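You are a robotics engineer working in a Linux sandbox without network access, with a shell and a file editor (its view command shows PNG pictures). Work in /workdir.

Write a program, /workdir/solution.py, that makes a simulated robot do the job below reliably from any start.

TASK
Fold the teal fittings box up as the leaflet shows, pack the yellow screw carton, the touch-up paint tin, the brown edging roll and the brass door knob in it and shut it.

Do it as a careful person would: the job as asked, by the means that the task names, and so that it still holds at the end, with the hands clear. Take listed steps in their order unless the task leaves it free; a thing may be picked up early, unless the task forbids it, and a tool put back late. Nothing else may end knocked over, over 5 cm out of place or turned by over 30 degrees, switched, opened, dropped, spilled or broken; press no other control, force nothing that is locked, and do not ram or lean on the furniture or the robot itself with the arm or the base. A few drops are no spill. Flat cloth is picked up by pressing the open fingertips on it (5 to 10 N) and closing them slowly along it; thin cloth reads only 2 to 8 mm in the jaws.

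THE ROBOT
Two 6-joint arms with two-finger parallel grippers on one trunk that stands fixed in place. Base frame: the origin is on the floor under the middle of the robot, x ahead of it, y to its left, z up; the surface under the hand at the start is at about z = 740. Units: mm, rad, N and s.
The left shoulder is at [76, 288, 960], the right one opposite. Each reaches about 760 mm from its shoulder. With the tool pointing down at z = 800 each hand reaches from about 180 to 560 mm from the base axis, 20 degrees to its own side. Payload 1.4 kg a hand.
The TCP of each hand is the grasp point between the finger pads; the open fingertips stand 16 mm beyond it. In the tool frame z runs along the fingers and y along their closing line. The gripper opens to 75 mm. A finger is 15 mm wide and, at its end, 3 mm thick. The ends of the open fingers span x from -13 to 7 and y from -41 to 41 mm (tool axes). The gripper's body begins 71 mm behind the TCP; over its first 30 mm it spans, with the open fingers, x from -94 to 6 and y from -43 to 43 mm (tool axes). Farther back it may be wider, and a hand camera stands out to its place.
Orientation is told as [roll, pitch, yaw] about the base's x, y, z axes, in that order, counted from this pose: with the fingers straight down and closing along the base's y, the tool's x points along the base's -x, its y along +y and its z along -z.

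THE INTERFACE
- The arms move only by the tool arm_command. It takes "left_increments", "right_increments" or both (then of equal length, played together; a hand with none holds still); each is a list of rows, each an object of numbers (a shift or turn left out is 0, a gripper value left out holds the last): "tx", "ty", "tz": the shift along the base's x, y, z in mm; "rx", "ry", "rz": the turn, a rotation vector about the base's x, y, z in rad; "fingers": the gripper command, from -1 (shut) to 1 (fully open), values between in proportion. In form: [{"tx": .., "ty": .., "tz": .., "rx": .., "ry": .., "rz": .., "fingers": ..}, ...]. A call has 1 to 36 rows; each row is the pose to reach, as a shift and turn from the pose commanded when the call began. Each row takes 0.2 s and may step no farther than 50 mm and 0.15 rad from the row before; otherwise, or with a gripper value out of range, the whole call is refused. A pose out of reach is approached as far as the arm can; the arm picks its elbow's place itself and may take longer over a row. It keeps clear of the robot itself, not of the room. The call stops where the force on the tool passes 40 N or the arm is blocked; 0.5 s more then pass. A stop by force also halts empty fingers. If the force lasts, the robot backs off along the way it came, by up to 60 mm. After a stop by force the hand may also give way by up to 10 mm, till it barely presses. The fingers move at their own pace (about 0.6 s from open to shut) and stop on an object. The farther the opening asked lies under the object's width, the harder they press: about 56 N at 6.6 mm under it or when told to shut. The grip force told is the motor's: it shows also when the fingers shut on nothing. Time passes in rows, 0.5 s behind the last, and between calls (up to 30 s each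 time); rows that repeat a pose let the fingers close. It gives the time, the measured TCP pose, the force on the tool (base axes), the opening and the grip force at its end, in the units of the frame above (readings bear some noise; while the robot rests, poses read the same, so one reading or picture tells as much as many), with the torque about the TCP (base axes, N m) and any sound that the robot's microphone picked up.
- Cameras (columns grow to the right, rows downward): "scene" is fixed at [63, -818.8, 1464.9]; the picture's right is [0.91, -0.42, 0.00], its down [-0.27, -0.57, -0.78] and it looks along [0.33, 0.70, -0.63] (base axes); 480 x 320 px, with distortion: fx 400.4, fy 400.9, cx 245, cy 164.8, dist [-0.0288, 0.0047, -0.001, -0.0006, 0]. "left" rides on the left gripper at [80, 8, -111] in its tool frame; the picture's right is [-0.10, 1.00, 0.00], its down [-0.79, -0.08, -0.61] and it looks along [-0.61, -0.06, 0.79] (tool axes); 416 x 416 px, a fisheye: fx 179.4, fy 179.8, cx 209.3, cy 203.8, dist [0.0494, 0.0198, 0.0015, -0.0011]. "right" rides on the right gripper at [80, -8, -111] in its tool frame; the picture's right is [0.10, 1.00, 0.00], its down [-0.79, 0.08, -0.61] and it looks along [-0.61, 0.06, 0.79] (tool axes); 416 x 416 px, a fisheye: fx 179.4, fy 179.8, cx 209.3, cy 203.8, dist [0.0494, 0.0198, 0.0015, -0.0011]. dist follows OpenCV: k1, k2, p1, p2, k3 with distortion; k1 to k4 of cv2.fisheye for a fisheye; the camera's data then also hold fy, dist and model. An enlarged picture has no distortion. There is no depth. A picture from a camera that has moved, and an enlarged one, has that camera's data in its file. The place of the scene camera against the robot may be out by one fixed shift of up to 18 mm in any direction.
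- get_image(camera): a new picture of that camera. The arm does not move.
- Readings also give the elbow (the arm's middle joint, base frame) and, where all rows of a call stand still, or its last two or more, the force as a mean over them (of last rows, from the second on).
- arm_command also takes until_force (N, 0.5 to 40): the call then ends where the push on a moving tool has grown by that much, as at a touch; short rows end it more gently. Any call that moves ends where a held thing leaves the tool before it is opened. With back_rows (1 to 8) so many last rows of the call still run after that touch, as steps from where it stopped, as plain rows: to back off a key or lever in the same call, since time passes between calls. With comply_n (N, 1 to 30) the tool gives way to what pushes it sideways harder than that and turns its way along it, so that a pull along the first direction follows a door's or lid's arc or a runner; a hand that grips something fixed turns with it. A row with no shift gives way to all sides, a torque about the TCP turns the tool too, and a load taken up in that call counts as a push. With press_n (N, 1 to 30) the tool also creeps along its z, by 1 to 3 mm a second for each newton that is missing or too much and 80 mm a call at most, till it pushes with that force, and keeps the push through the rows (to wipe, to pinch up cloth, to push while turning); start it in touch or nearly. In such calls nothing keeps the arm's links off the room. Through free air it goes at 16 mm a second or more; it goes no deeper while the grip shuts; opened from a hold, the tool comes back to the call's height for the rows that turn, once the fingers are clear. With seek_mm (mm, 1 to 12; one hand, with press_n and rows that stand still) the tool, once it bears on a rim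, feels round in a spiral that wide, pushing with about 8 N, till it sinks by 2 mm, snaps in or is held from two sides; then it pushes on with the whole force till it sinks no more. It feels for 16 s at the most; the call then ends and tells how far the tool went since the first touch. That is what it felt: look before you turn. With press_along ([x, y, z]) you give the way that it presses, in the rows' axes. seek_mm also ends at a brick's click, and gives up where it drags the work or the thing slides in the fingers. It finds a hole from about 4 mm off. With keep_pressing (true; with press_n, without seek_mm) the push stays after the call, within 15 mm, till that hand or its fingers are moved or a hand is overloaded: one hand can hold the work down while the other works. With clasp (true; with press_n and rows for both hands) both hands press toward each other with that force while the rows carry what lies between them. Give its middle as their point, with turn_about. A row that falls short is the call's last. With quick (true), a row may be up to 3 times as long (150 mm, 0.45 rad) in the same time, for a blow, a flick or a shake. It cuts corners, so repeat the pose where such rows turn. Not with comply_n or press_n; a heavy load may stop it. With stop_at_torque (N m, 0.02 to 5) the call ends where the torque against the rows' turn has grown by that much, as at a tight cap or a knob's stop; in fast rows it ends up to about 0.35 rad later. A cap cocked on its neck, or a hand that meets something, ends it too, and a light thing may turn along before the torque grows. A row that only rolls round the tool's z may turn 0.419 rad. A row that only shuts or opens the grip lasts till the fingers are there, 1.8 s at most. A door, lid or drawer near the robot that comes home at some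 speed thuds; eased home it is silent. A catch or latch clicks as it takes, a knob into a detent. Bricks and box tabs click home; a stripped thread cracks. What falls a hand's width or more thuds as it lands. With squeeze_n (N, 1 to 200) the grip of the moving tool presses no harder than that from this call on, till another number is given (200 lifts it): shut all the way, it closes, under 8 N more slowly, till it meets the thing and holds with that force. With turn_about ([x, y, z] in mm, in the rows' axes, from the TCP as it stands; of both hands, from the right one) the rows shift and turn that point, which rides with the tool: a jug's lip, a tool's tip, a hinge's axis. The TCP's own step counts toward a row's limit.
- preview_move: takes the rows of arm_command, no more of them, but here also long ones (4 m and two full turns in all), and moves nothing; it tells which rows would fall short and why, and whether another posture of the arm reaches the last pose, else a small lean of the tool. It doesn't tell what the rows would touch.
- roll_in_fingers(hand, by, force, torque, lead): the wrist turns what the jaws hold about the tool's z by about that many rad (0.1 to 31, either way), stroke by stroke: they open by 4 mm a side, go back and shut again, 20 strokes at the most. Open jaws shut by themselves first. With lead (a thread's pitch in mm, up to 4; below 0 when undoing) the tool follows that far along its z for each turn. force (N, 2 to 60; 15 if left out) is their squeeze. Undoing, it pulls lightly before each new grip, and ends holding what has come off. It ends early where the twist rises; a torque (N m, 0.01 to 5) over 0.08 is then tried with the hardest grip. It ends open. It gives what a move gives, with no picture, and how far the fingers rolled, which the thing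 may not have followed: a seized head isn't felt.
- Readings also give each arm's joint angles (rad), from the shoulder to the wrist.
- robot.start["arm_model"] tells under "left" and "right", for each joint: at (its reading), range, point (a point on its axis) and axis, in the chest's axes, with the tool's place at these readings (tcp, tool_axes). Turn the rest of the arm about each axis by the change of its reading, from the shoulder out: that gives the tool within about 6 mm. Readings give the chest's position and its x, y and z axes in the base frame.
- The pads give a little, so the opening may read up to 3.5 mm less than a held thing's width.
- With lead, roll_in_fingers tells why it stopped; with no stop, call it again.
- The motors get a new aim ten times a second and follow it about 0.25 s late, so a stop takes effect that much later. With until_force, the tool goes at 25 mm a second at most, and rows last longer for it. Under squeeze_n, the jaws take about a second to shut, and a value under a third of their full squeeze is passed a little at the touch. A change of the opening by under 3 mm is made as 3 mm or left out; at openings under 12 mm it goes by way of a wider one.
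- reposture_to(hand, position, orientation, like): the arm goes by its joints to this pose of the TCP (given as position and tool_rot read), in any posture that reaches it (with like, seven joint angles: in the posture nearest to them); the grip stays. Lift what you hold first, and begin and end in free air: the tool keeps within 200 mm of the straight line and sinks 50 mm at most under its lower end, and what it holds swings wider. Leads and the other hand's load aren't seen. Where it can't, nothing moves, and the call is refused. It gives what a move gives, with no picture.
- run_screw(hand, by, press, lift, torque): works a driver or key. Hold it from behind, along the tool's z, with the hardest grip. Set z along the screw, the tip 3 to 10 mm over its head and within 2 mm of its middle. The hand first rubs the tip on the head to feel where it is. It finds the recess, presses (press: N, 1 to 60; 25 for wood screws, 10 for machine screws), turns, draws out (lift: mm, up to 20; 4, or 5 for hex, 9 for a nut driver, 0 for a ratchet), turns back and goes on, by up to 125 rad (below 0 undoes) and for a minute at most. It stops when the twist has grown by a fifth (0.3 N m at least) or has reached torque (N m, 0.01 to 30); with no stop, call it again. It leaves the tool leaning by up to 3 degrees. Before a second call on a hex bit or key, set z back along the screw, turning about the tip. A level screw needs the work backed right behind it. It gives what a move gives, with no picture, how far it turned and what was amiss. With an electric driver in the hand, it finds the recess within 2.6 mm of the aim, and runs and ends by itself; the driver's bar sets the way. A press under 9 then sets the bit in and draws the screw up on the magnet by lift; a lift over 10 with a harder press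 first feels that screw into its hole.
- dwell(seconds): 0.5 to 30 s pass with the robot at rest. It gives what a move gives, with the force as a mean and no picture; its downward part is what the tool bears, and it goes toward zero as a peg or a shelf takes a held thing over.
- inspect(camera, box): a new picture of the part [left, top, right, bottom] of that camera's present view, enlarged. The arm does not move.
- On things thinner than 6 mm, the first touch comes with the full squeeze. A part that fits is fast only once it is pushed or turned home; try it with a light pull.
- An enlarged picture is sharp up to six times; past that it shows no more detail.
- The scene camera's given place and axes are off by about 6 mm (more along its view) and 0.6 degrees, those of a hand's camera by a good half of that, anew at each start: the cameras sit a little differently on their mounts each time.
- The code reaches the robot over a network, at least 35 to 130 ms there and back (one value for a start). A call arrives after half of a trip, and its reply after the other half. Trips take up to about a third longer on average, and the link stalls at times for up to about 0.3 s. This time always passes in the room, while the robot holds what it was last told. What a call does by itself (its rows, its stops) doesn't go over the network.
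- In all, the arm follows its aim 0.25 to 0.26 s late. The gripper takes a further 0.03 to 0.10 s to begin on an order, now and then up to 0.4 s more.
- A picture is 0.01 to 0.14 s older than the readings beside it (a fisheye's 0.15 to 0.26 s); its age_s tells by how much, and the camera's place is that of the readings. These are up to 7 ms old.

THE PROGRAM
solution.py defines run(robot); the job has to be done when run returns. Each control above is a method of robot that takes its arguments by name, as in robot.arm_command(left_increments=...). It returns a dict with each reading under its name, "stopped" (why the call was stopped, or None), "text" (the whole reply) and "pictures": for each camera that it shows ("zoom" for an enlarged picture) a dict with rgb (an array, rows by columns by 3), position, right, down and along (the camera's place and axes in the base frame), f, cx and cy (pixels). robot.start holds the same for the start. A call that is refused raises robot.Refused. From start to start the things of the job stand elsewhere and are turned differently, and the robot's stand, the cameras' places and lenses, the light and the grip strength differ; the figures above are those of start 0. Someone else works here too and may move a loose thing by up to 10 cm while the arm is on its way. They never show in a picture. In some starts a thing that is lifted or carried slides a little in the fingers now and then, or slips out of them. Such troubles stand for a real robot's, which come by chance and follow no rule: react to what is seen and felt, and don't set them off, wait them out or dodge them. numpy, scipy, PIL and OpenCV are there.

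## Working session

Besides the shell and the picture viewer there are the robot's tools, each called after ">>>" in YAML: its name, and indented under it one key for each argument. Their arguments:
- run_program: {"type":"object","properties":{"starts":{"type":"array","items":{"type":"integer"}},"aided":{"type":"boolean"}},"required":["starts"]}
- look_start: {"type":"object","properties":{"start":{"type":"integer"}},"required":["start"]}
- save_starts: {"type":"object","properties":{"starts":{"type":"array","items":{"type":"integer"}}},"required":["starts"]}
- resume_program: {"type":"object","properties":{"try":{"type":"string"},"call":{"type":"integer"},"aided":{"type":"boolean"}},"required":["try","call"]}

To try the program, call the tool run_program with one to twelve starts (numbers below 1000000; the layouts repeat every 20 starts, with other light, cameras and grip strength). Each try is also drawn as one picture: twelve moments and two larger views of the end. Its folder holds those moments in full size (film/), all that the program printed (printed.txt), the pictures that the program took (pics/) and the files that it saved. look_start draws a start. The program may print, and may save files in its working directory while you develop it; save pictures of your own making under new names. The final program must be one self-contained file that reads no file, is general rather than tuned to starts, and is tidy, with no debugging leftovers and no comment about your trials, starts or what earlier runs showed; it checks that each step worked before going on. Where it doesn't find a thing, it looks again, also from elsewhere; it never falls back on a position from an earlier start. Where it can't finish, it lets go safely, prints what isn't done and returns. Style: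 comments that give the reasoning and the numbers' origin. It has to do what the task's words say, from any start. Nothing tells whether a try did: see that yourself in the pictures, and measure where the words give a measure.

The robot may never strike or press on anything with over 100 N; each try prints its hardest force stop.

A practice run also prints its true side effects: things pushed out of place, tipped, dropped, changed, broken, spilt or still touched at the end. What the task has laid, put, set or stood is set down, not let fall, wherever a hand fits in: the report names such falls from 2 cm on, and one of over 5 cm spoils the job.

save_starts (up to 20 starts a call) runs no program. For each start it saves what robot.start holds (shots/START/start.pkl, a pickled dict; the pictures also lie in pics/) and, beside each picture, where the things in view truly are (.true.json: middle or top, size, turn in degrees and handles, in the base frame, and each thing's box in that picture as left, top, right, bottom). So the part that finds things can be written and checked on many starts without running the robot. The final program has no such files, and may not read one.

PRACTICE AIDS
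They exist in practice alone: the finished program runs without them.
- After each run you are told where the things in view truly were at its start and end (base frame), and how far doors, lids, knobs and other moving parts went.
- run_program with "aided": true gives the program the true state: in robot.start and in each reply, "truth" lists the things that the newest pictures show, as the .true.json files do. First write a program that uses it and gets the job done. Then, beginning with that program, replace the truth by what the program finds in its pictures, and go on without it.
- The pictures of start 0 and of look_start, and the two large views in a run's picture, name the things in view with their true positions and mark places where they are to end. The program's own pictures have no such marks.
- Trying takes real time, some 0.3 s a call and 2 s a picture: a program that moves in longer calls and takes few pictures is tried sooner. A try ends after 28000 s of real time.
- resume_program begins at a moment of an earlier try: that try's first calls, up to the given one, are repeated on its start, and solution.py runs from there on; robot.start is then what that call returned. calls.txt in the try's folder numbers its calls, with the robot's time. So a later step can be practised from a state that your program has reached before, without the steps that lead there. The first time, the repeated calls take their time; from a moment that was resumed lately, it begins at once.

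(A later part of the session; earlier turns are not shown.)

```bash
cd /workdir; cat src/p1_base.py src/p2_arm.py src/p3_box.py
```

```text
"""Fold a mailer box from its flat blank, pack four things in it and shut it.

The arms are soft and read their pose a few degrees wrong, so one Kalman filter
tracks the box, each of its creases and the errors of the arms and cameras from
the card's edges in the pictures.  Every move is written in the box's own frame;
a clearance test picks the hand and the lean for it, or has the box moved first.
Every step is looked at afterwards and done again if it did not take.

Units: mm, N, s and degrees (joints: rad).  Poses are 4 x 4 matrices; a hand's
pose is that of the point between its fingertips.
"""
import itertools
from collections import namedtuple
from functools import partial

import cv2
import numpy as np
from scipy.ndimage import distance_transform_edt, gaussian_filter1d, map_coordinates
from scipy.spatial.transform import Rotation

TABLE = 740.0
LEFT, RIGHT = 1, -1
SIDE_NAME = {LEFT: 'left', RIGHT: 'right'}


class Trouble(Exception):
    """A step went wrong; back off, look again and have another go, but not by the barred (side, pose)."""

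    def __init__(self, what, barred=()):
        super().__init__(what)
        self.barred = barred


class GiveUp(Exception):
    """A step keeps going wrong."""


# ---------------------------------------------------------------- geometry

def rot(axis, degrees):
    """Turn about x, y or z (axis 0, 1, 2); an array of angles gives a stack."""
    angle = np.radians(degrees)
    pose = np.zeros(np.shape(angle) + (4, 4)) + np.eye(4)
    i, j = (axis + 1) % 3, (axis + 2) % 3
    pose[..., i, i] = pose[..., j, j] = np.cos(angle)
    pose[..., j, i] = np.sin(angle)
    pose[..., i, j] = -np.sin(angle)
    return pose


def shift(x, y, z):
    offset = np.stack(np.broadcast_arrays(x, y, z), -1)
    pose = np.zeros(offset.shape[:-1] + (4, 4)) + np.eye(4)
    pose[..., :3, 3] = offset
    return pose


def make_pose(rotation, position):
    pose = shift(*position)
    pose[:3, :3] = rotation
    return pose


def apply(pose, points):
    """Points (n, 3) through a pose, or through each of a stack of poses."""
    return np.asarray(points, float) @ np.swapaxes(pose[..., :3, :3], -1, -2) + (
        pose[..., None, :3, 3] if np.ndim(points) > 1 else pose[..., :3, 3])


def norm(vectors):
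    return np.linalg.norm(vectors, axis=-1)


def unit(vectors):
    return vectors / (norm(vectors)[..., None] + 1e-9)


def difference(start, end):
    """Shift and rotation vector, both in the base's axes, from one pose to another."""
    return end[:3, 3] - start[:3, 3], Rotation.from_matrix(end[:3, :3] @ start[:3, :3].T).as_rotvec()


def blend(start, end, part):
    slide, turn = difference(start, end)
    return make_pose(Rotation.from_rotvec(turn * part).as_matrix() @ start[:3, :3], start[:3, 3] + slide * part)


def sweep(start, end, step):
    """Values, or rows of values, from start to end, whose sum changes by no more than a step."""
    return np.linspace(start, end, int(abs(np.sum(end - start)) / step) + 2)


def sind(degrees):
    return np.sin(np.radians(degrees))


def cosd(degrees):
    return np.cos(np.radians(degrees))


DOWN = rot(1, 180)
TIP = shift(0, 0, 16)                       # the fingertips, from the TCP
TCP = np.linalg.inv(TIP)


def pointing(heading=0, tilt=0, roll=0):
    """Fingers down, their sloped edge facing the heading and the camera behind.

    The tips lean toward the heading by tilt and to its left by roll."""
    return rot(2, heading) @ rot(0, roll) @ rot(1, -np.asarray(tilt)) @ DOWN


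# ---------------------------------------------------------------- the arms

# The arm's model (robot.start["arm_model"]) as links and axes, from the foot out.
LINKS = [shift(60, 0, 960), shift(20, 0, 0), shift(0, 0, 264) @ rot(1, -90),
         shift(245, 0, 60) @ rot(1, 90), shift(0, 0, -74), np.eye(4)]
FLANGE = shift(-44, 0, -166.3) @ DOWN @ TIP
AXES = [2, 1, 1, 1, 0, 2]
FOOT = 300
# The joints' ranges; the elbow is also kept from going straight and from folding onto itself.
JOINT_LOW = np.array([-2.58, -1.53, 0.45, -4.67, -1.53, -2.05])
JOINT_HIGH = np.array([2.58, 2.05, 2.88, -1.61, 1.53, 2.05])
# Measured on the arm: how far each joint trails its command through friction (rad),
# how stiff it is (N m / rad), and the rough masses (kg) that sag the links.
FRICTION = np.array([3.8, 16, 9.5, 11.5, 9.5, 8]) / 1000
STIFFNESS = np.array([80, 80, 80, 20, 10, 10])
MASSES = np.array([1.24, 0.85, 0.46, 0.35, 0.7])
NO_PUSH = (0, 0, 0)

# A way-point: the pose, the opening (None keeps it, 0 grips) and the force to exert.
Way = namedtuple('Way', 'pose gap push', defaults=(None, NO_PUSH))


def chain(side, joints):
    """Fingertip pose, and a point on and the direction of each joint's axis."""
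    pose, points, axes = shift(0, FOOT * side, 0), [], []
    for i, (link, axis) in enumerate(zip(LINKS, AXES)):
        pose = pose @ link @ rot(axis, np.degrees(joints[..., i]))
        points.append(pose[..., :3, 3])
        axes.append(pose[..., :3, axis])
    return pose @ FLANGE, np.stack(points, -2), np.stack(axes, -2)


def solve(side, pose):
    """Joint angles for fingertip poses, elbow up; out of reach the elbow passes its limit."""
    wrist = pose @ np.linalg.inv(FLANGE)
    x, y, z = np.moveaxis(wrist[..., :3, 3] - [60, FOOT * side, 960], -1, 0)
    swing = np.arctan2(y, x)
    local = rot(2, -np.degrees(swing)) @ wrist
    pitch = np.arctan2(local[..., 0, 2], local[..., 2, 2])
    roll = np.arcsin(np.clip(-local[..., 1, 2], -1, 1))
    spin = np.arctan2(local[..., 1, 0], local[..., 1, 1])
    x, z = np.hypot(x, y) - 20 + 74 * np.sin(pitch), z + 74 * np.cos(pitch)
    upper, fore, span = 264, np.hypot(245, 60), np.hypot(x, z)
    cosine = (upper ** 2 + span ** 2 - fore ** 2) / (2 * upper * span)
    shoulder = np.arctan2(x, z) - np.arccos(np.clip(cosine, -1, 1))
    elbow = np.arctan2(x - upper * np.sin(shoulder), z - upper * np.cos(shoulder)) - shoulder + np.arctan2(60, 245)
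    too_far = np.maximum(span - upper - fore, 0)
    return np.stack([swing, shoulder, elbow - too_far / 100, pitch - shoulder - elbow, roll, spin], -1)


def sag_torques(side, joints):
    """What the arm's own weight puts on each joint (N m)."""
    tip, points, axes = chain(side, joints)
    centres = np.array([points[1:3].mean(0), points[2:4].mean(0), points[3:5].mean(0), points[4],
                        apply(tip, [-44, 0, -116])])
    return np.array([np.cross(centres[max(j - 1, 0):] - points[j], [0, 0, -9.81]) @ axes[j] @ MASSES[max(j - 1, 0):]
                     for j in range(6)]) / 1000


def rows_between(start, end, step, turn):
    slide, twist = difference(start, end)
    return max(norm(slide) / step, np.degrees(norm(twist)) / turn)


class Arm:
    """One arm.  Its joints truly stand at their reading plus an error that Eyes estimates."""

    def __init__(self, side):
        self.side, self.name = side, SIDE_NAME[side]
        self.errors = np.zeros(21)          # see error_terms
        self.gap = 75.0
        self.push = np.zeros(3)
        self.sense = np.zeros(6)            # which way each joint last turned, -1 to 1
        self.bias = np.zeros(6)             # what settling has added to the commands
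        self.in_step = False                # whether the commanded pose is known exactly
        self.joints = self.wanted = self.command = self.width = None

    def read(self, reply):
        rotation = Rotation.from_euler('xyz', reply[self.name + '_tool_rot']).as_matrix()
        self.joints = solve(self.side, make_pose(rotation, reply[self.name + '_position']) @ DOWN @ TIP)
        self.width = reply[self.name + '_gripper_width']

    def restart(self):
        """After a stop both arms go on from about where they stand."""
        self.wanted, self.command = self.joints, chain(self.side, self.joints)[0]
        self.push, self.bias, self.in_step = np.zeros(3), np.zeros(6), False

    def error_terms(self, joints):
        """Joint errors per unit of: 6 offsets, 6 backlashes, 3 flexes and 6 leftovers at this pose."""
        return np.hstack([np.eye(6), np.diag(self.sense), np.diag(sag_torques(self.side, joints))[:, 2:5], np.eye(6)])

    def true_joints(self, joints):
        return joints + self.error_terms(joints) @ self.errors

    def tip(self):
        return chain(self.side, self.true_joints(self.joints))[0]

    def aim(self):
        return chain(self.side, self.true_joints(self.wanted))[0]

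    def lag(self):
        return self.tip()[:3, 3] - self.aim()[:3, 3]

    def steer(self, pose, push):
        """The pose to command so that the fingertips come to this one and exert this force."""
        true = solve(self.side, pose)
        if min((true - JOINT_LOW).min(), (JOINT_HIGH - true).min()) < -0.1:
            raise Trouble(f'the {self.name} hand cannot reach there')
        joints = true - self.error_terms(true) @ self.errors
        self.sense = np.clip(self.sense + (joints - self.wanted) / 0.0015, -1, 1)
        self.wanted = joints
        tip, points, axes = chain(self.side, joints)
        torque = np.cross(axes, tip[:3, 3] - points) @ push / 1000
        command = joints + FRICTION * self.sense + self.bias + torque / STIFFNESS
        return chain(self.side, np.clip(command, JOINT_LOW, JOINT_HIGH))[0]


class Motion:
    """Turns way-points into the robot's rows."""

    def __init__(self, robot):
        self.robot = robot
        self.arms = {side: Arm(side) for side in (LEFT, RIGHT)}
        self.clicks = 0
        self.note(robot.start)
        for arm in self.arms.values():
            arm.restart()
            arm.gap = arm.width

    def note(self, reply):
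        for arm in self.arms.values():
            arm.read(reply)
        self.clicks += reply['text'].count('click')

    def call(self, name, **arguments):
        try:
            reply = getattr(self.robot, name)(**arguments)
        except self.robot.Refused as refusal:
            raise Trouble(f'{name} was refused: {refusal}') from None
        if 'left_position' in reply:
            self.note(reply)
        return reply

    def get_in_step(self, arm):
        """Rows count from the commanded pose, which only reposture_to sets outright."""
        tcp = chain(arm.side, arm.wanted)[0] @ TCP @ DOWN
        self.call('reposture_to', hand=arm.name, position=tcp[:3, 3].tolist(),
                  orientation=Rotation.from_matrix(tcp[:3, :3]).as_euler('xyz').tolist())
        arm.command, arm.in_step = chain(arm.side, arm.wanted)[0], True

    def move(self, plan, step=25, turn=6, hold=0, squeeze=None):
        """Run the way-points of one or both arms, in rows of at most step mm, turn degrees and 4 N."""
        plan = {arm: [ways] if isinstance(ways, Way) else ways for arm, ways in plan.items()}
        last = {arm: arm.aim() for arm in plan}
        rows = []
        for i in range(max(map(len, plan.values()))):
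            goals = {arm: ways[min(i, len(ways) - 1)] for arm, ways in plan.items()}
            count = max(max(1, rows_between(last[arm], way.pose, step, turn), norm(way.push - arm.push) / 4)
                        for arm, way in goals.items())
            for left in range(int(np.ceil(count - 1e-6)), 0, -1):
                row = {}
                for arm, way in goals.items():
                    last[arm] = blend(last[arm], way.pose, 1 / left)
                    arm.push = arm.push + (way.push - arm.push) / left
                    if way.gap is not None:
                        gap = arm.gap or arm.width
                        arm.gap = way.gap and gap + (way.gap - gap) / left
                    row[arm] = arm.steer(last[arm], arm.push), None if way.gap is None else arm.gap
                rows.append(row)
        self.send(rows + rows[-1:] * hold, squeeze)

    def send(self, rows, squeeze=None):
        # Friction and force terms lengthen some rows; split those that near the robot's limits.
        queue, last = [], {arm: arm.command for arm in rows[0]}
        for row in rows:
            count = 1 + int(max(rows_between(last[arm] @ TCP, pose @ TCP, 49, 8.4) for arm, (pose, _) in row.items()))
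            queue += [{arm: (blend(last[arm], pose, (k + 1) / count), gap) for arm, (pose, gap) in row.items()}
                      for k in range(count)]
            last = {arm: pose for arm, (pose, _) in row.items()}
        for first in range(0, len(queue), 36):
            arguments = {} if squeeze is None else {'squeeze_n': squeeze}
            for arm in last:
                increments = arguments[arm.name + '_increments'] = []
                for row in queue[first:first + 36]:
                    pose, gap = row[arm]
                    values = np.concatenate(difference(arm.command @ TCP, pose @ TCP)).tolist()
                    increments.append(dict(zip(('tx', 'ty', 'tz', 'rx', 'ry', 'rz'), values)))
                    if gap is not None:
                        increments[-1]['fingers'] = float(np.clip(gap / 37.5 - 1, -1, 1))
                arm.command = pose
            reply = self.call('arm_command', **arguments)
            if reply['stopped'] or 'out of reach' in reply['text']:
                barred = [(arm.side, arm.aim()) for arm in last if f'{arm.name} hand out of reach' in reply['text']]
                for arm in self.arms.values():
                    arm.restart()
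                raise Trouble(reply['stopped'] or 'a pose was out of reach', barred)

    def settle(self, arm, within=2.2):
        """Creep up on the aim by what the readings say is missing."""
        for _ in range(2):
            if norm(arm.lag()) < within:
                return
            missing = arm.wanted - arm.joints
            missing[abs(missing) < 0.001] = 0
            sense = np.where(missing, np.sign(missing), arm.sense)
            command = solve(arm.side, arm.command) + 0.8 * (missing + FRICTION * (sense - arm.sense))
            arm.sense, arm.bias = sense, np.clip(command - arm.wanted - FRICTION * sense, -0.02, 0.02)
            self.send([{arm: (chain(arm.side, command)[0], None)}])


# ---------------------------------------------------------------- the box

CARD = 3.0
WALL_TOP = 51.1                             # height of the folded walls

# The flat blank as measured: u runs from the middle of the base toward the lid, v to the left.
# A panel hangs on its parent by a crease through a point, and points away from it in a direction.
Panel = namedtuple('Panel', 'parent hinge length outline')


def make_panel(parent, crease, direction, length, outline):
    hinge = shift(*crease, CARD / 2) @ rot(2, direction - 90)   # x along the crease, y outward
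    return Panel(parent, hinge, length, np.array(outline, float))


def both_halves(half):
    return half + [(u, -v) for u, v in reversed(half)]


PANELS = {
    'base': make_panel(None, (0, 0), 0, 0, both_halves([(-76.5, 96.5), (76.5, 96.5)])),
    'front wall': make_panel('base', (-76.5, 0), 180, 48.1, both_halves([(-124.6, 98), (-76.5, 98)])),
    'wall top': make_panel('front wall', (-124.6, 0), 180, 6.6, both_halves([(-131.2, 95), (-124.6, 95)])),
    'inner wall': make_panel('wall top', (-131.2, 0), 180, 47.5, both_halves(
        [(-178.7, 37), (-181.3, 38), (-181.3, 70), (-178.7, 71), (-178.7, 91.2), (-131.2, 93.5)])),
    'back wall': make_panel('base', (76.5, 0), 0, 48.1, both_halves([(76.5, 98), (124.6, 98)])),
    'lid': make_panel('back wall', (124.6, 0), 0, 143.4, both_halves([(124.6, 92), (268, 92)])),
    'flap': make_panel('lid', (268, 0), 0, 38, both_halves([(268, 88), (306, 76)])),
}
for _side, _name in SIDE_NAME.items():
    for _part, _parent, _crease, _direction, _length, _outline in (
            ('side', 'base', (0, 96.5), 90, 48, [(-73.2, 96.5), (-73.2, 144.6), (73.2, 144.6), (73.2, 96.5)]),
            ('front ear', _name + ' side', (-73.2, 122), 180, 60,
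             [(-73.2, 99.5), (-133.9, 99.5), (-133.9, 133), (-116, 142.8), (-73.2, 142.8)]),
            ('back ear', _name + ' side', (73.2, 122), 0, 54,
             [(73.2, 99.5), (127.2, 100), (127.2, 132.5), (108, 142.8), (73.2, 142.8)]),
            ('wing', 'lid', (205, 92), 90, 40,
             [(130, 92), (132.3, 99.5), (140.4, 111.5), (155.3, 123.4), (173, 131.7), (244, 132.3), (259.5, 92)])):
        PANELS[f'{_name} {_part}'] = make_panel(_parent, (_crease[0], _crease[1] * _side), _direction * _side,
                                                _length, np.array(_outline) * [1, _side])
PARTS = list(PANELS)
CREASES = PARTS[1:]


def lineage(part):
    """The part and the panels that it hangs on, down to the base."""
    return [part] + lineage(PANELS[part].parent) if part else []


def moved_by(creases):
    return [part for part in PARTS if set(creases) & set(lineage(part))]


def sample_blank():
    """A map of the panels at 1 mm, and points along their edges: place, outward normal, panel, cut or crease."""
    labels = np.full((320, 520), -1, np.int16)
    for i, panel in enumerate(PANELS.values()):
        cv2.fillPoly(labels, [np.round((panel.outline + MAP_ORIGIN) * 8).astype(np.int32)], i, shift=3)
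    places, normals, owners, cut = [], [], [], []
    for i, (part, panel) in enumerate(PANELS.items()):
        hinges = [p.hinge for name, p in PANELS.items() if p.parent and part in (name, p.parent)]
        for a, b in zip(panel.outline, np.roll(panel.outline, -1, 0)):
            length = norm(b - a)
            normal = unit(b - a) @ [[0, 1], [-1, 0]]
            if cv2.pointPolygonTest(panel.outline.astype(np.float32), ((a + b) / 2 + normal / 2).tolist(), False) > 0:
                normal = -normal
            folded = any(abs((np.array([a, b]) - h[:2, 3]) @ h[:2, 1]).max() < 0.1 for h in hinges)
            for along in sweep(3, length - 3, 8) if length > 9 else ():
                places.append([*(a + (b - a) * along / length), CARD / 2])
                normals.append([*normal, 0])
                owners.append(i)
                cut.append(not folded)
    return labels, np.array(places), np.array(normals), np.array(owners), np.array(cut)


MAP_ORIGIN = np.array([200, 160])
LABELS, EDGE_PLACE, EDGE_NORMAL, EDGE_OWNER, EDGE_CUT = sample_blank()
# CARRIES[i, j]: crease j moves panel i.
CARRIES = np.array([[crease in lineage(part) for crease in CREASES] for part in PARTS])


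def panel_frame(part, angles):
    """Takes a panel's points on the flat blank to their place in the box's frame."""
    panel = PANELS[part]
    if not panel.parent:
        return np.eye(4)
    return panel_frame(panel.parent, angles) @ panel.hinge @ rot(0, angles[part]) @ np.linalg.inv(panel.hinge)


def crease_frame(part, angles):
    """On the part's crease: x along it, y where the part would lie flat, z its parent's inner face."""
    return panel_frame(PANELS[part].parent, angles) @ PANELS[part].hinge


def table_pose(x, y, yaw):
    return shift(x, y, TABLE) @ rot(2, yaw)


class Shape:
    """The box at one place (x, y, yaw) with its creases at given angles."""

    def __init__(self, place, angles):
        self.place, self.angles = np.array(place), dict(angles)
        self.pose = table_pose(*place)
        self.frames = np.array([self.pose @ panel_frame(part, self.angles) for part in PARTS])

    def edges(self):
        frames = self.frames[EDGE_OWNER]
        return np.einsum('nij,nj->ni', frames[:, :3, :3], EDGE_PLACE) + frames[:, :3, 3]

    def points(self, without=()):
        """Points all over the card, for clearance tests."""
        rows, columns = np.nonzero(LABELS[::16, ::16] >= 0)
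        owners = LABELS[rows * 16, columns * 16]
        flat = np.c_[np.c_[columns, rows] * 16 - MAP_ORIGIN, np.full(len(rows), CARD / 2), np.ones(len(rows))]
        points = np.vstack([np.einsum('nij,nj->ni', self.frames[owners], flat)[:, :3], self.edges()])
        return points[~np.isin(np.r_[owners, EDGE_OWNER], [PARTS.index(part) for part in without])]

    def depth(self, eye, rays, parts=PARTS):
        """How many of its own lengths each ray runs before it meets the card (inf if never)."""
        nearest = np.full(len(rays), np.inf)
        for i in map(PARTS.index, parts):
            frame = self.frames[i]
            start, way = (eye - frame[:3, 3]) @ frame[:3, :3], rays @ frame[:3, :3]
            run = (CARD / 2 - start[2]) / np.where(abs(way[:, 2]) > 1e-9, way[:, 2], 1e-9)
            column, row = (np.clip(start[k] + run * way[:, k] + MAP_ORIGIN[k] + 0.5, 0, LABELS.shape[1 - k] - 1)
                           .astype(int) for k in (0, 1))
            nearest = np.where((run > 0) & (LABELS[row, column] == i), np.minimum(nearest, run), nearest)
        return nearest
```

```bash
cd /workdir; cat src/p7_moves.py; cat dev/devlog.py
```

```text
# ---------------------------------------------------------------- the moves, in the box's frame

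# A crease keeps about 0.64 (fold - 12) degrees of a fold that is held for 10 s, so square takes a fold of 146.
OVERFOLD, HOLD_SECONDS, SQUARE = 146, 10, 86
WING_SECONDS = 25                           # a wing under 83 degrees would land on the side; the longer hold adds 3
DONE_FROM = 79                              # the next panels push a crease the rest of the way
SIDE_NEXT_TO = {LEFT: 'left side', RIGHT: 'right side'}
SIDES = list(SIDE_NEXT_TO.values())
EARS = {side: [f'{name} front ear', f'{name} back ear'] for side, name in SIDE_NAME.items()}
FRONT = ['front wall', 'wall top', 'inner wall']
LID_FLAPS = ['left wing', 'right wing', 'flap']
BACK = ['back wall', 'lid']
FLAT = dict.fromkeys(CREASES, 0)
LOCKED = {**dict.fromkeys(SIDES + [EARS[LEFT][0], EARS[RIGHT][0]], 89.5), **dict(zip(FRONT, (89.5, 85, 94.5)))}
FLIPS = (1, -1)


def across_crease(flip, tilt):
    """Fingers down and closing across a crease; flip says which way along it they face."""
    return pointing(90 - 90 * flip, tilt)


def face_grip(part, angles, angle, radius, flip, tilt, along=0):
    """The fingers on both faces of a panel folded by an angle, coming from its free edge, leaning by tilt."""
    return (crease_frame(part, angles) @ rot(0, angle) @ shift(along, radius, 0) @ rot(0, -90)
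            @ across_crease(flip, tilt))


# A flat panel can't be gripped.  One finger presses on its neighbour, the other stands on the table
# beyond its edge; squeezing and rolling about the first lifts that edge.

def prise_pose(part, flip, tilt, roll, gap):
    inner_finger = shift(0, PANELS[part].length - 68, CARD / 2 + 4 * sind(tilt))
    return PANELS[part].hinge @ inner_finger @ rot(0, roll) @ shift(0, gap / 2, 0) @ across_crease(flip, tilt)


def prise_options(part, angles):
    card, choices = card_points(angles), []
    for flip, tilt in itertools.product(FLIPS, (0, 8, 15, 22)):
        poses = [prise_pose(part, flip, tilt, roll, 75) for roll in (0, 24)]
        choices += options(BOTH, poses + [raised(poses[0], 50)], 75, card, abs(tilt - 13) / 3, (flip, tilt))
    return choices


# Lower than 50 degrees the hand would lie on the table, so a low panel is taken at that slope, by a
# finger slid under its edge as deep as the table allows, and is then folded only far enough for a deep grip.
LOWEST_GRIP, PRISE_BELOW, SHALLOW_BELOW, GRIP_GAP = 50, 13, 35, 26


def fold_plan(part, angle, flip, tilt, along):
    """The grip's radius, the poses of the way in, and the angles to grip at, fold to and let go at."""
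    length, slope = PANELS[part].length, max(angle, LOWEST_GRIP)
    depth = min(22, (length * sind(angle) - 4.5) / sind(slope) - 5 * sind(tilt))
    shallow = angle < SHALLOW_BELOW
    edge = shift(along, length * cosd(angle), length * sind(angle))
    entry = edge @ rot(0, slope) @ shift(0, -depth, shallow * (GRIP_GAP / 2 - 3)) @ rot(0, -90) @ across_crease(flip, tilt)
    if shallow:
        offsets = [(0, 14, 30), (0, 14, 0), (0, 0, 0)]
    else:
        offsets = np.outer([depth + 25, depth + 8, 0], [0, cosd(slope), sind(slope)])
    way_in = PANELS[part].hinge @ shift(*np.transpose(offsets)) @ entry
    return length - depth, way_in, (slope, 95, 55) if shallow else (slope, OVERFOLD, 88)


def fold_options(part, angles):
    card, choices = card_points(angles, moved_by([part])), []
    for flip, tilt, along in itertools.product(FLIPS, (0, 15, 25, 32, 38, 44), (0, -16, 16)):
        radius, way_in, (start, top, _) = fold_plan(part, angles[part], flip, tilt, along)
        poses = [way_in[0], *face_grip(part, FLAT, sweep(start, top, 25), radius, flip, tilt, along)]
        # A shallow grip holds less card the more it leans.
        cost = tilt / 6 + max(tilt - 38, 0) if angles[part] < SHALLOW_BELOW else tilt / 25
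        choices += options(BOTH, poses, GRIP_GAP, card, cost + abs(along) / 8, (flip, tilt, along))
    return choices


def panel_options(part, angles):
    return (prise_options if angles[part] < PRISE_BELOW else fold_options)(part, angles)


def handle(part, angles, flip, tilt):
    """A raised side is the box's handle.  It stays as the grip leaves it, and has to lean out for the wing to pass."""
    angle = 87 if angles[part] > 70 else max(angles[part], LOWEST_GRIP)
    off_the_lid = -40 * PANELS[part].hinge[0, 0] * (angles['back wall'] > 60)
    return face_grip(part, FLAT, angle, 25.5, flip, tilt, off_the_lid)


def handle_options(parts, angles, sides=BOTH):
    choices = []
    for part, flip, tilt in itertools.product(parts, FLIPS, (-15, 0, 15, 30)):
        grip = handle(part, angles, flip, tilt)
        choices += options(sides, [grip, backed(grip, 45)], 40, card_points(angles, moved_by([part])),
                           abs(tilt - 10) / 8, (part, grip))
    return choices


def ear_grip(part, angles, angle, flip, tilt):
    """An ear is gripped from above, 38 mm out, so that the hand turns about an upright axis."""
    return face_grip(part, angles, angle, 38, flip, tilt)


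def ear_options(part, angles, side):
    card, choices = card_points(angles, [part]), []
    upward = np.sign(crease_frame(part, angles)[2, 0])
    # Where the wrist can't turn all the way, the grip starts ahead by a lead and pulls the ear into line.
    for flip, lean, lead in itertools.product(FLIPS, (-20, -10, 0, 10, 20), (0, 15, 30)):
        tilt, start = lean - 90 * flip * upward, max(angles[part], lead)
        poses = ear_grip(part, angles, np.linspace(start, OVERFOLD, 4), flip, tilt)
        choices += options([side], [backed(poses[0], 45), *poses], 30, card, (abs(lean) + lead) / 10, (flip, tilt, start))
    return choices


# The front wall, its top and the inner wall curl up together.  The tray is tipped to lift their free edge for a grip.
TIPPED = shift(76.5, 0, 1) @ rot(1, 9) @ shift(-76.5, 0, 0)


# Their angles when gripped, when held in the fold and when let go.
CURL_START, CURL_TOP, CURL_END = np.array([(17, 11, 23), (60, 11, 25), (31, 2, 10)])
CURL_GAP = 40


def front_angles(numbers):
    return dict(zip(FRONT, np.transpose(numbers)))


def curl_grip(numbers, flip, tilt):
    angles = front_angles(numbers)
    return face_grip('inner wall', angles, angles['inner wall'], 26, flip, tilt, along=-20)


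def curl_entry(angles, flip, tilt):
    """From afar, with the fingers on either side of the lifted edge, and with the lower finger touching it."""
    edge = apply(TIPPED @ panel_frame('inner wall', angles), [-178.7, -20, CARD / 2])
    pose = make_pose(curl_grip(CURL_START, flip, tilt)[:3, :3], edge)
    slope = CURL_START.sum()
    inward, upward = np.array([cosd(slope), 0, -sind(slope)]), np.array([sind(slope), 0, cosd(slope)])
    return [shift(*depth * inward + rise * upward) @ pose for depth, rise in ((-25, 4), (22, 4), (22, CURL_GAP / 2 - 2))]


def curl_options(angles):
    card, choices = card_points(angles, FRONT), []
    for flip, tilt in itertools.product(FLIPS, (0, 10, 20, 30)):
        poses = [*curl_entry(angles, flip, tilt), *curl_grip([CURL_START, CURL_TOP], flip, tilt),
                 backed(curl_grip(CURL_END, flip, tilt), 30)]
        choices += options([RIGHT], poses, CURL_GAP, card, tilt / 5, (flip, tilt))
    return choices


# How the three creases share a growing turn when the inner wall is pushed from outside.
ROLL = np.array([(60, 12, 21), (86, 19, 30), (90, 26, 43), (90, 30, 55)])
ROLLING_V, ROLLING_TILT = -66, 20
OVERLAP = 14                                # the finger does not slide on card, so it keeps the leverage that it starts with
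PINCH_HEIGHT = 24
BASE_PRESS = shift(35, 25, CARD) @ pointing(-30, 8, -24)
WALL_PRESS = shift(-71, 68, 54) @ pointing(-10, -2, -14)     # the tips' long side lies across the wall


def rolling_way(numbers):
    """One finger pushes the inner wall up and over, first by its edge, then by its face; the other comes to lie outside."""
    wall, total = panel_frame('inner wall', front_angles(numbers)), sum(numbers)
    edge, to_crease, inward = apply(wall, [-178.7, ROLLING_V, CARD / 2]), wall[:3, 0], wall[:3, 2]
    hand = pointing(90, ROLLING_TILT, -np.interp(total, [60, 170], [20, 0]))
    along_fingers, toward_lid = hand[:3, 2], -hand[:3, 1]
    finger = edge + (OVERLAP * along_fingers - 4 * toward_lid if total < 80 else OVERLAP * to_crease - 3.5 * inward)
    gap = min(np.interp(total, [150, 175], [0, 50]), max(finger[0] + 76.5 + 13, 0))
    return shift(*finger - toward_lid * gap / 2) @ hand, gap, inward * np.interp(total, [16, 130, 170], [0.8, 2.5, 5])


def rolling_ways(angles):
    if angles['wall top'] + angles['inner wall'] > 85:
        return [hooking_way(angle) for angle in sweep(angles['front wall'], 90, 8)]
    start = np.minimum([angles[part] for part in FRONT], ROLL[-2])
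    stations = np.vstack([start, np.maximum(ROLL, start)])
    return [rolling_way(numbers) for a, b in zip(stations, stations[1:])
            for numbers in np.linspace(a, b, int((b - a).sum() / 8) + 1, endpoint=False)] + [rolling_way(ROLL[-1])]


def hooking_way(angle):
    """Once the inner wall is bent right over, the outer finger swings the front wall up by its top corner."""
    hand = pointing(90, ROLLING_TILT, -np.interp(angle, [65, 90], [30, 8]))
    corner = apply(panel_frame('front wall', {'front wall': angle}), [-124.6, ROLLING_V, 0])
    return shift(*corner + 10 * hand[:3, 2] - 20 * hand[:3, 1]) @ hand, 40, 3.5 * np.array([sind(angle), 0, cosd(angle)])


def straddle(height, gap):
    """The fingers on either side of both walls; the outer one stays off the front wall till they close."""
    outer = np.interp(gap, [24, 37, 47], [-1.5, -8, -12])
    return shift(-76.5 + outer + gap / 2, ROLLING_V, height) @ pointing(90, ROLLING_TILT)


def straddling_gap(height):
    """Any wider, the inner wall would swing back up; any narrower, the fingers would stick on the walls."""
    return np.interp(height, [24, 44], [37, 47])


def back_angles(total):
    return {'back wall': np.minimum(total, 90), 'lid': np.maximum(total - 90, 0)}


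BACK_LIFT = 75


def back_grip(angles, total, flip, tilt):
    """The left wing is the handle for the lid and the back wall."""
    return face_grip('left wing', {**angles, **back_angles(total)}, angles['left wing'], 20, flip, tilt)


def back_options(angles):
    card, choices = card_points(angles, moved_by(BACK)), []
    for flip, tilt in itertools.product(FLIPS, (-30, -20, -10, 0, 10, 20, 30)):
        poses = back_grip(angles, np.linspace(0, BACK_LIFT, 4), flip, tilt)
        choices += options([LEFT], [backed(poses[0], 45), *poses], 30, card, abs(tilt) / 10, (flip, tilt))
    return choices


GRIP_HEIGHT = 9                             # of the fingertips over a thing's underside
PACKING_TILT = 20
Grip = namedtuple('Grip', 'pose width')


def pick_options(thing, card, packing):
    """In the thing's own frame.  For packing there is one lean, and the carton is taken across its width."""
    walls = card[card[:, 2] > GRIP_HEIGHT]
    if len(thing.near.half) == 1:
        ways = [(heading, thing.width) for heading in range(0, 360, 20)]
    else:
        ways = [(heading, 2 * thing.near.half[heading % 180 == 0]) for heading in range(0, 360, 180 if packing else 90)]
    choices = []
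    for (heading, width), tilt in itertools.product(ways, [PACKING_TILT] if packing else (20, 10, 30, 0, 38, -12, -24)):
        pose = shift(0, 0, GRIP_HEIGHT) @ pointing(heading, tilt)
        gap = min(width + 24, 75)
        cramped = 8 - norm(apply(pose, hand_centres(gap)[:FINGER_BALLS])[:, None] - walls).min(initial=8)
        choices += options(BOTH, [pose, raised(pose, 65)], gap, card,
                           abs(tilt - 15) / 5 + (width - thing.width) / 2 + 5 * cramped, Grip(pose, width))
    return choices


def slot_options(thing, angles, side):
    """The left pair is gripped along the box and the right pair across it: there the fingers have room."""
    card, choices = card_points(angles), []
    for heading in (-90, 90) if thing.slot[1] > 0 else (0, 180):
        grip = shift(*thing.slot, CARD + 0.5 + GRIP_HEIGHT) @ pointing(heading, PACKING_TILT)
        choices += options([side], [grip, raised(grip, 62)], thing.width + 9, card, 0, grip)
    return choices


PUSH_V, FLAP_V = 40, -50


def lid_push(total, start):
    """Shut fingers push the lid up by its far edge and then down by its face; the back wall takes most of the turn first."""
    wall = min(88 + 2 * np.clip((total - 140) / 15, 0, 1), start['back wall'] + 0.85 * (total - sum(map(start.get, BACK))))
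    lid = panel_frame('lid', {'back wall': wall, 'lid': total - wall})
    hand = pointing(-90, np.interp(total, [15, 95], [38, 15]), -np.interp(total, [15, 95, 170], [35, 5, 8]))
    if total <= 90:
        finger = apply(lid, [269, PUSH_V, 0]) + 20 * hand[:3, 2] + 4.5 * hand[:3, 1]
    else:
        finger = apply(lid, [np.interp(total, [90, 150], [248, 215]), PUSH_V, 0]) + 3 * sind(total) * hand[:3, 1]
    return shift(*finger) @ hand


def flap_push(u, z):
    return shift(u, FLAP_V, z) @ pointing(90, 0, -35)


# Bending the lid takes more force than the table's friction holds.
BACKSTOP = shift(0, 40, 0) @ flap_push(-81, 35)


def one_option(side, poses, gap=0):
    return [Option(side, np.array(poses), gap, AMPLE, 0, None)]


# Where the box (x, y, yaw) leaves the arms most room on a clear table, for each part of the work.
SIDES_PLACE, FRONT_PLACE, LID_PLACE, CLOSING_PLACE = (380, 0, 0), (430, 30, 38), (290, -120, 45), (385, -10, 45)
EARS_PLACE = {LEFT: (415, 0, 13), RIGHT: (415, 0, -13)}
PLACE_STEPS = np.array(list(itertools.product(np.arange(-30, 91, 15), np.arange(-90, 121, 30), np.arange(-30, 31, 7.5))))


def locking_needs():
    rolling = [rolling_way(numbers)[0] for numbers in (CURL_END, *ROLL[1::2])] + [straddle(PINCH_HEIGHT, 10)]
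    return [one_option(RIGHT, rolling, 30), one_option(LEFT, [BASE_PRESS, WALL_PRESS, raised(WALL_PRESS, 40)])]


def shutting_needs(angles):
    start = angles['back wall'] + angles['lid']
    return [one_option(LEFT, [lid_push(total, angles) for total in np.linspace(start, 180, 6)]),
            one_option(RIGHT, [BACKSTOP, flap_push(-95, 76), flap_push(-60, 62)])]



# ======== dev harness (not part of the final program)
import pickle, sys, os, time, glob
np.set_printoptions(precision=1,suppress=True,linewidth=200,legacy='1.25')
CFG=dict(resume=None,override=False,stop=None,verbose=True,troubles=99)
N=[0]; SPENT={}; JL=[]; TRUTH={}; TRACKS=[]; CK={}; JOB=[]; PICS={}; LAST={}
SHORT={p:''.join(w[0] for w in p.split()) for p in CREASES}; SHORT.update({'lid':'lid','flap':'flap'})
def note_truth(r):
    for t in r.get('truth',[]):
        TRUTH[t['name'].replace('teal fittings box ','').replace('lid wing','wing').replace('lid flap','flap')]=(N[0],t)
def tang(p): return TRUTH[p][1]['now'] if p in TRUTH else np.nan
def tplace():
    if 'teal fittings box' not in TRUTH: return np.full(3,np.nan)
    b=TRUTH['teal fittings box'][1]; return np.array([*b['centre'][:2],(b['yaw']+270)%360-180])
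def say(*a):
    if CFG['verbose']: print(N[0],*a)
    with open('full.txt','a') as f: print(N[0],*a,file=f)
def quiet(*a):
    with open('full.txt','a') as f: print(N[0],*a,file=f)
def ints(x): return ','.join('%.0f'%v for v in x)
def caller():
    f=sys._getframe(2); names=[]
    while f:
        if f.f_code.co_name not in('call','send','move','_logged','<listcomp>','until','run','_until','_run','<genexpr>','_track','_picture'): names.append(f.f_code.co_name)
        if f.f_code.co_name=='run': break
        f=f.f_back
    return '<'.join(names[:3])
_call=Motion.call
def _logged(self,name,**kw):
    t0=time.time(); q0={s:a.joints for s,a in self.arms.items()}
    r=_call(self,name,**kw); N[0]+=1; SPENT[name]=SPENT.get(name,np.zeros(2))+[1,time.time()-t0]; LAST['t']=r.get('t',LAST.get('t'))
    for a in self.arms.values():
        if a.name+'_increments' in kw: JL.append((N[0],caller(),a.side,q0[a.side],a.joints,a.wanted,solve(a.side,a.command),a.sense.copy(),a.push.copy(),len(kw[a.name+'_increments'])))
    pass; note_truth(r); LAST['r']=r
    odd=[l for l in r['text'].split('\n') if l and not l.startswith(('stops so far','t:','left_','right_','chest','left joints','right joints'))]
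    if name=='arm_command' and JOB:
        j=JOB[0]; inv=np.linalg.inv(j.box.pose)
        for a in self.arms.values():
            if a.name+'_increments' in kw or r['stopped'] or norm(a.push)>1:
                quiet(caller(),a.name[0],ints(apply(inv,a.aim()[:3,3])),'lag',ints(inv[:3,:3]@a.lag()),'F',ints(inv[:3,:3]@r[a.name+'_contact_force']),'w%.1f'%a.width,
                      ' '.join(f'{SHORT[p]}{tang(p)}' for p in (j.loose.creases if j.loose else ()) if TRUTH.get(p,(0,))[0]==N[0]))
        if odd: say('!!',caller(),[o[:70] for o in odd]); quiet(odd)
    return r
Motion.call=_logged
_vinit=View.__init__
def _view(self,picture,gains,arm=None):
    _vinit(self,picture,gains,arm); self.n=N[0]
    PICS[N[0]]=(dict(picture),gains,arm and (arm.side,arm.joints.copy(),arm.sense.copy()),{k:v[1] for k,v in TRUTH.items()})
View.__init__=_view
_agr=Eyes.agrees
def _agrees(self,views):
    LAST['tally']=sum(v.outline_tally(self.box) for v in views); LAST['box']=self.box; return _agr(self,views) or CFG['override']
Eyes.agrees=_agrees
_track0=Eyes.track
def _track(self,views,slack,loose=NONE_LOOSE):
    rec=dict(n=N[0],state=self.state.copy(),cov=self.covariance.copy(),views=[v.n for v in views],slack=slack,loose=loose and (loose.creases,np.array(loose.choices)),
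             truth={p:tang(p) for p in CREASES},tplace=tplace(),who=caller()); before=self.box.place
    ok=_track0(self,views,slack,loose); rec['after']=self.state.copy(); TRACKS.append(rec)
    tally=LAST['tally']; B=LAST['box']; A=B.angles
    bad=[p for p in CREASES if abs(A[p]-tang(p))>(6 if p not in FRONT+BACK else 12) and TRUTH[p][0]>=views[0].n]
    show=[p for p in CREASES if p in bad or (loose and p in loose.creases)]
    (say if bad or not ok else quiet)('see',rec['who'],'OK' if ok else 'NO',ints(tally),'at',ints(B.place),'by',ints(B.place-before),'err',ints(B.place-tplace()),
        *[f'{SHORT[p]} {A[p]:.0f}/{tang(p)}'+'*'*(p in bad) for p in show])
    if CFG['override']:
        for p in bad: self.expect(p,tang(p),2)
        return True
    return ok
Eyes.track=_track
def dump(j):
    plain=lambda o,skip=():{k:v for k,v in vars(o).items() if k not in skip}
    return pickle.dumps(dict(arms={s:plain(a) for s,a in j.arms.items()},clicks=j.motion.clicks,state=j.eyes.state,cov=j.eyes.covariance,room=plain(j.room,("arms",)),
        job=plain(j,('motion','arms','eyes','room','scene','loose','carried')),loose=j.loose and tuple(j.loose),scene=PICS[0],truth=TRUTH))
def restore(j,blob):
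    d=pickle.loads(blob)
    for s,a in j.arms.items(): vars(a).update(d['arms'][s])
    j.motion.clicks=d['clicks']; j.eyes.state,j.eyes.covariance=d['state'],d['cov']; j.eyes.publish(); vars(j.room).update(d['room']); vars(j).update(d['job'])
    j.loose=Loose(*d['loose']) if d['loose'] else NONE_LOOSE; TRUTH.update(d['truth']); j.room.arms=j.arms; j.room.barred=[]
    if j.locked:
        j.eyes.rigid=list(LOCKED)
        for p,a in LOCKED.items(): j.eyes.expect(p,a,0.3)
class Halt(BaseException): pass
_until0=Job.until
def _until(self,what,done,step,tries):
    if LAST.get('skip'):
        if what!=LAST['skip']: return
        LAST['skip']=None
    if CFG['stop'] and CFG['stop'] in what: CK[N[0]]=(what,dump(self)); raise Halt
    def stepped():
        CK[N[0]]=(what,dump(self)); quiet('--',what,LAST.get('t'))
        try: step()
        except Trouble as t:
            say('TROUBLE',what,t); CFG['troubles']-=1
            if CFG['troubles']<=0: raise Halt
            raise
    _until0(self,what,done,stepped,tries)
Job.until=_until
_jinit=Job.__init__
def _init(self,robot):
    note_truth(robot.start)
    if CFG['resume']:
        run,call=CFG['resume']; what,blob=pickle.load(open(glob.glob(f'/workdir/runs/{run}_*/ck.pkl' if len(run)==3 else f'/workdir/runs/{run}/ck.pkl')[0],'rb'))[call]
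        robot.start.setdefault('pictures',{}); robot.start['pictures']={'scene':pickle.loads(blob)['scene'][0]}
        _jinit(self,robot); restore(self,blob); N[0]=call; LAST['skip']=what
    else: _jinit(self,robot)
    JOB.append(self)
Job.__init__=_init
_pin0=pinpoint
def pinpoint(mark,view,near,floor=0):
    p,c=_pin0(mark,view,near,floor)
    if caller().split('<')[0]!='spot': quiet('pinpoint',caller(),ints(p),'off',ints((p-near)[:2]),'%.2f'%c)
    return p,c
_run=run
def run(robot):
    t0=time.time()
    try: _run(robot)
    except Halt: print('halted')
    finally:
        print('calls',N[0],'real',round(time.time()-t0),'sim',LAST['t'],{k[:5]:ints(v) for k,v in SPENT.items()},'truth',' '.join(f'{SHORT[p]}{tang(p)}' for p in CREASES) if TRUTH else '')
        pickle.dump(CK,open('ck.pkl','wb')); pickle.dump(JL,open('jl.pkl','wb')); pickle.dump((TRACKS,PICS),open('tracks.pkl','wb'))
```

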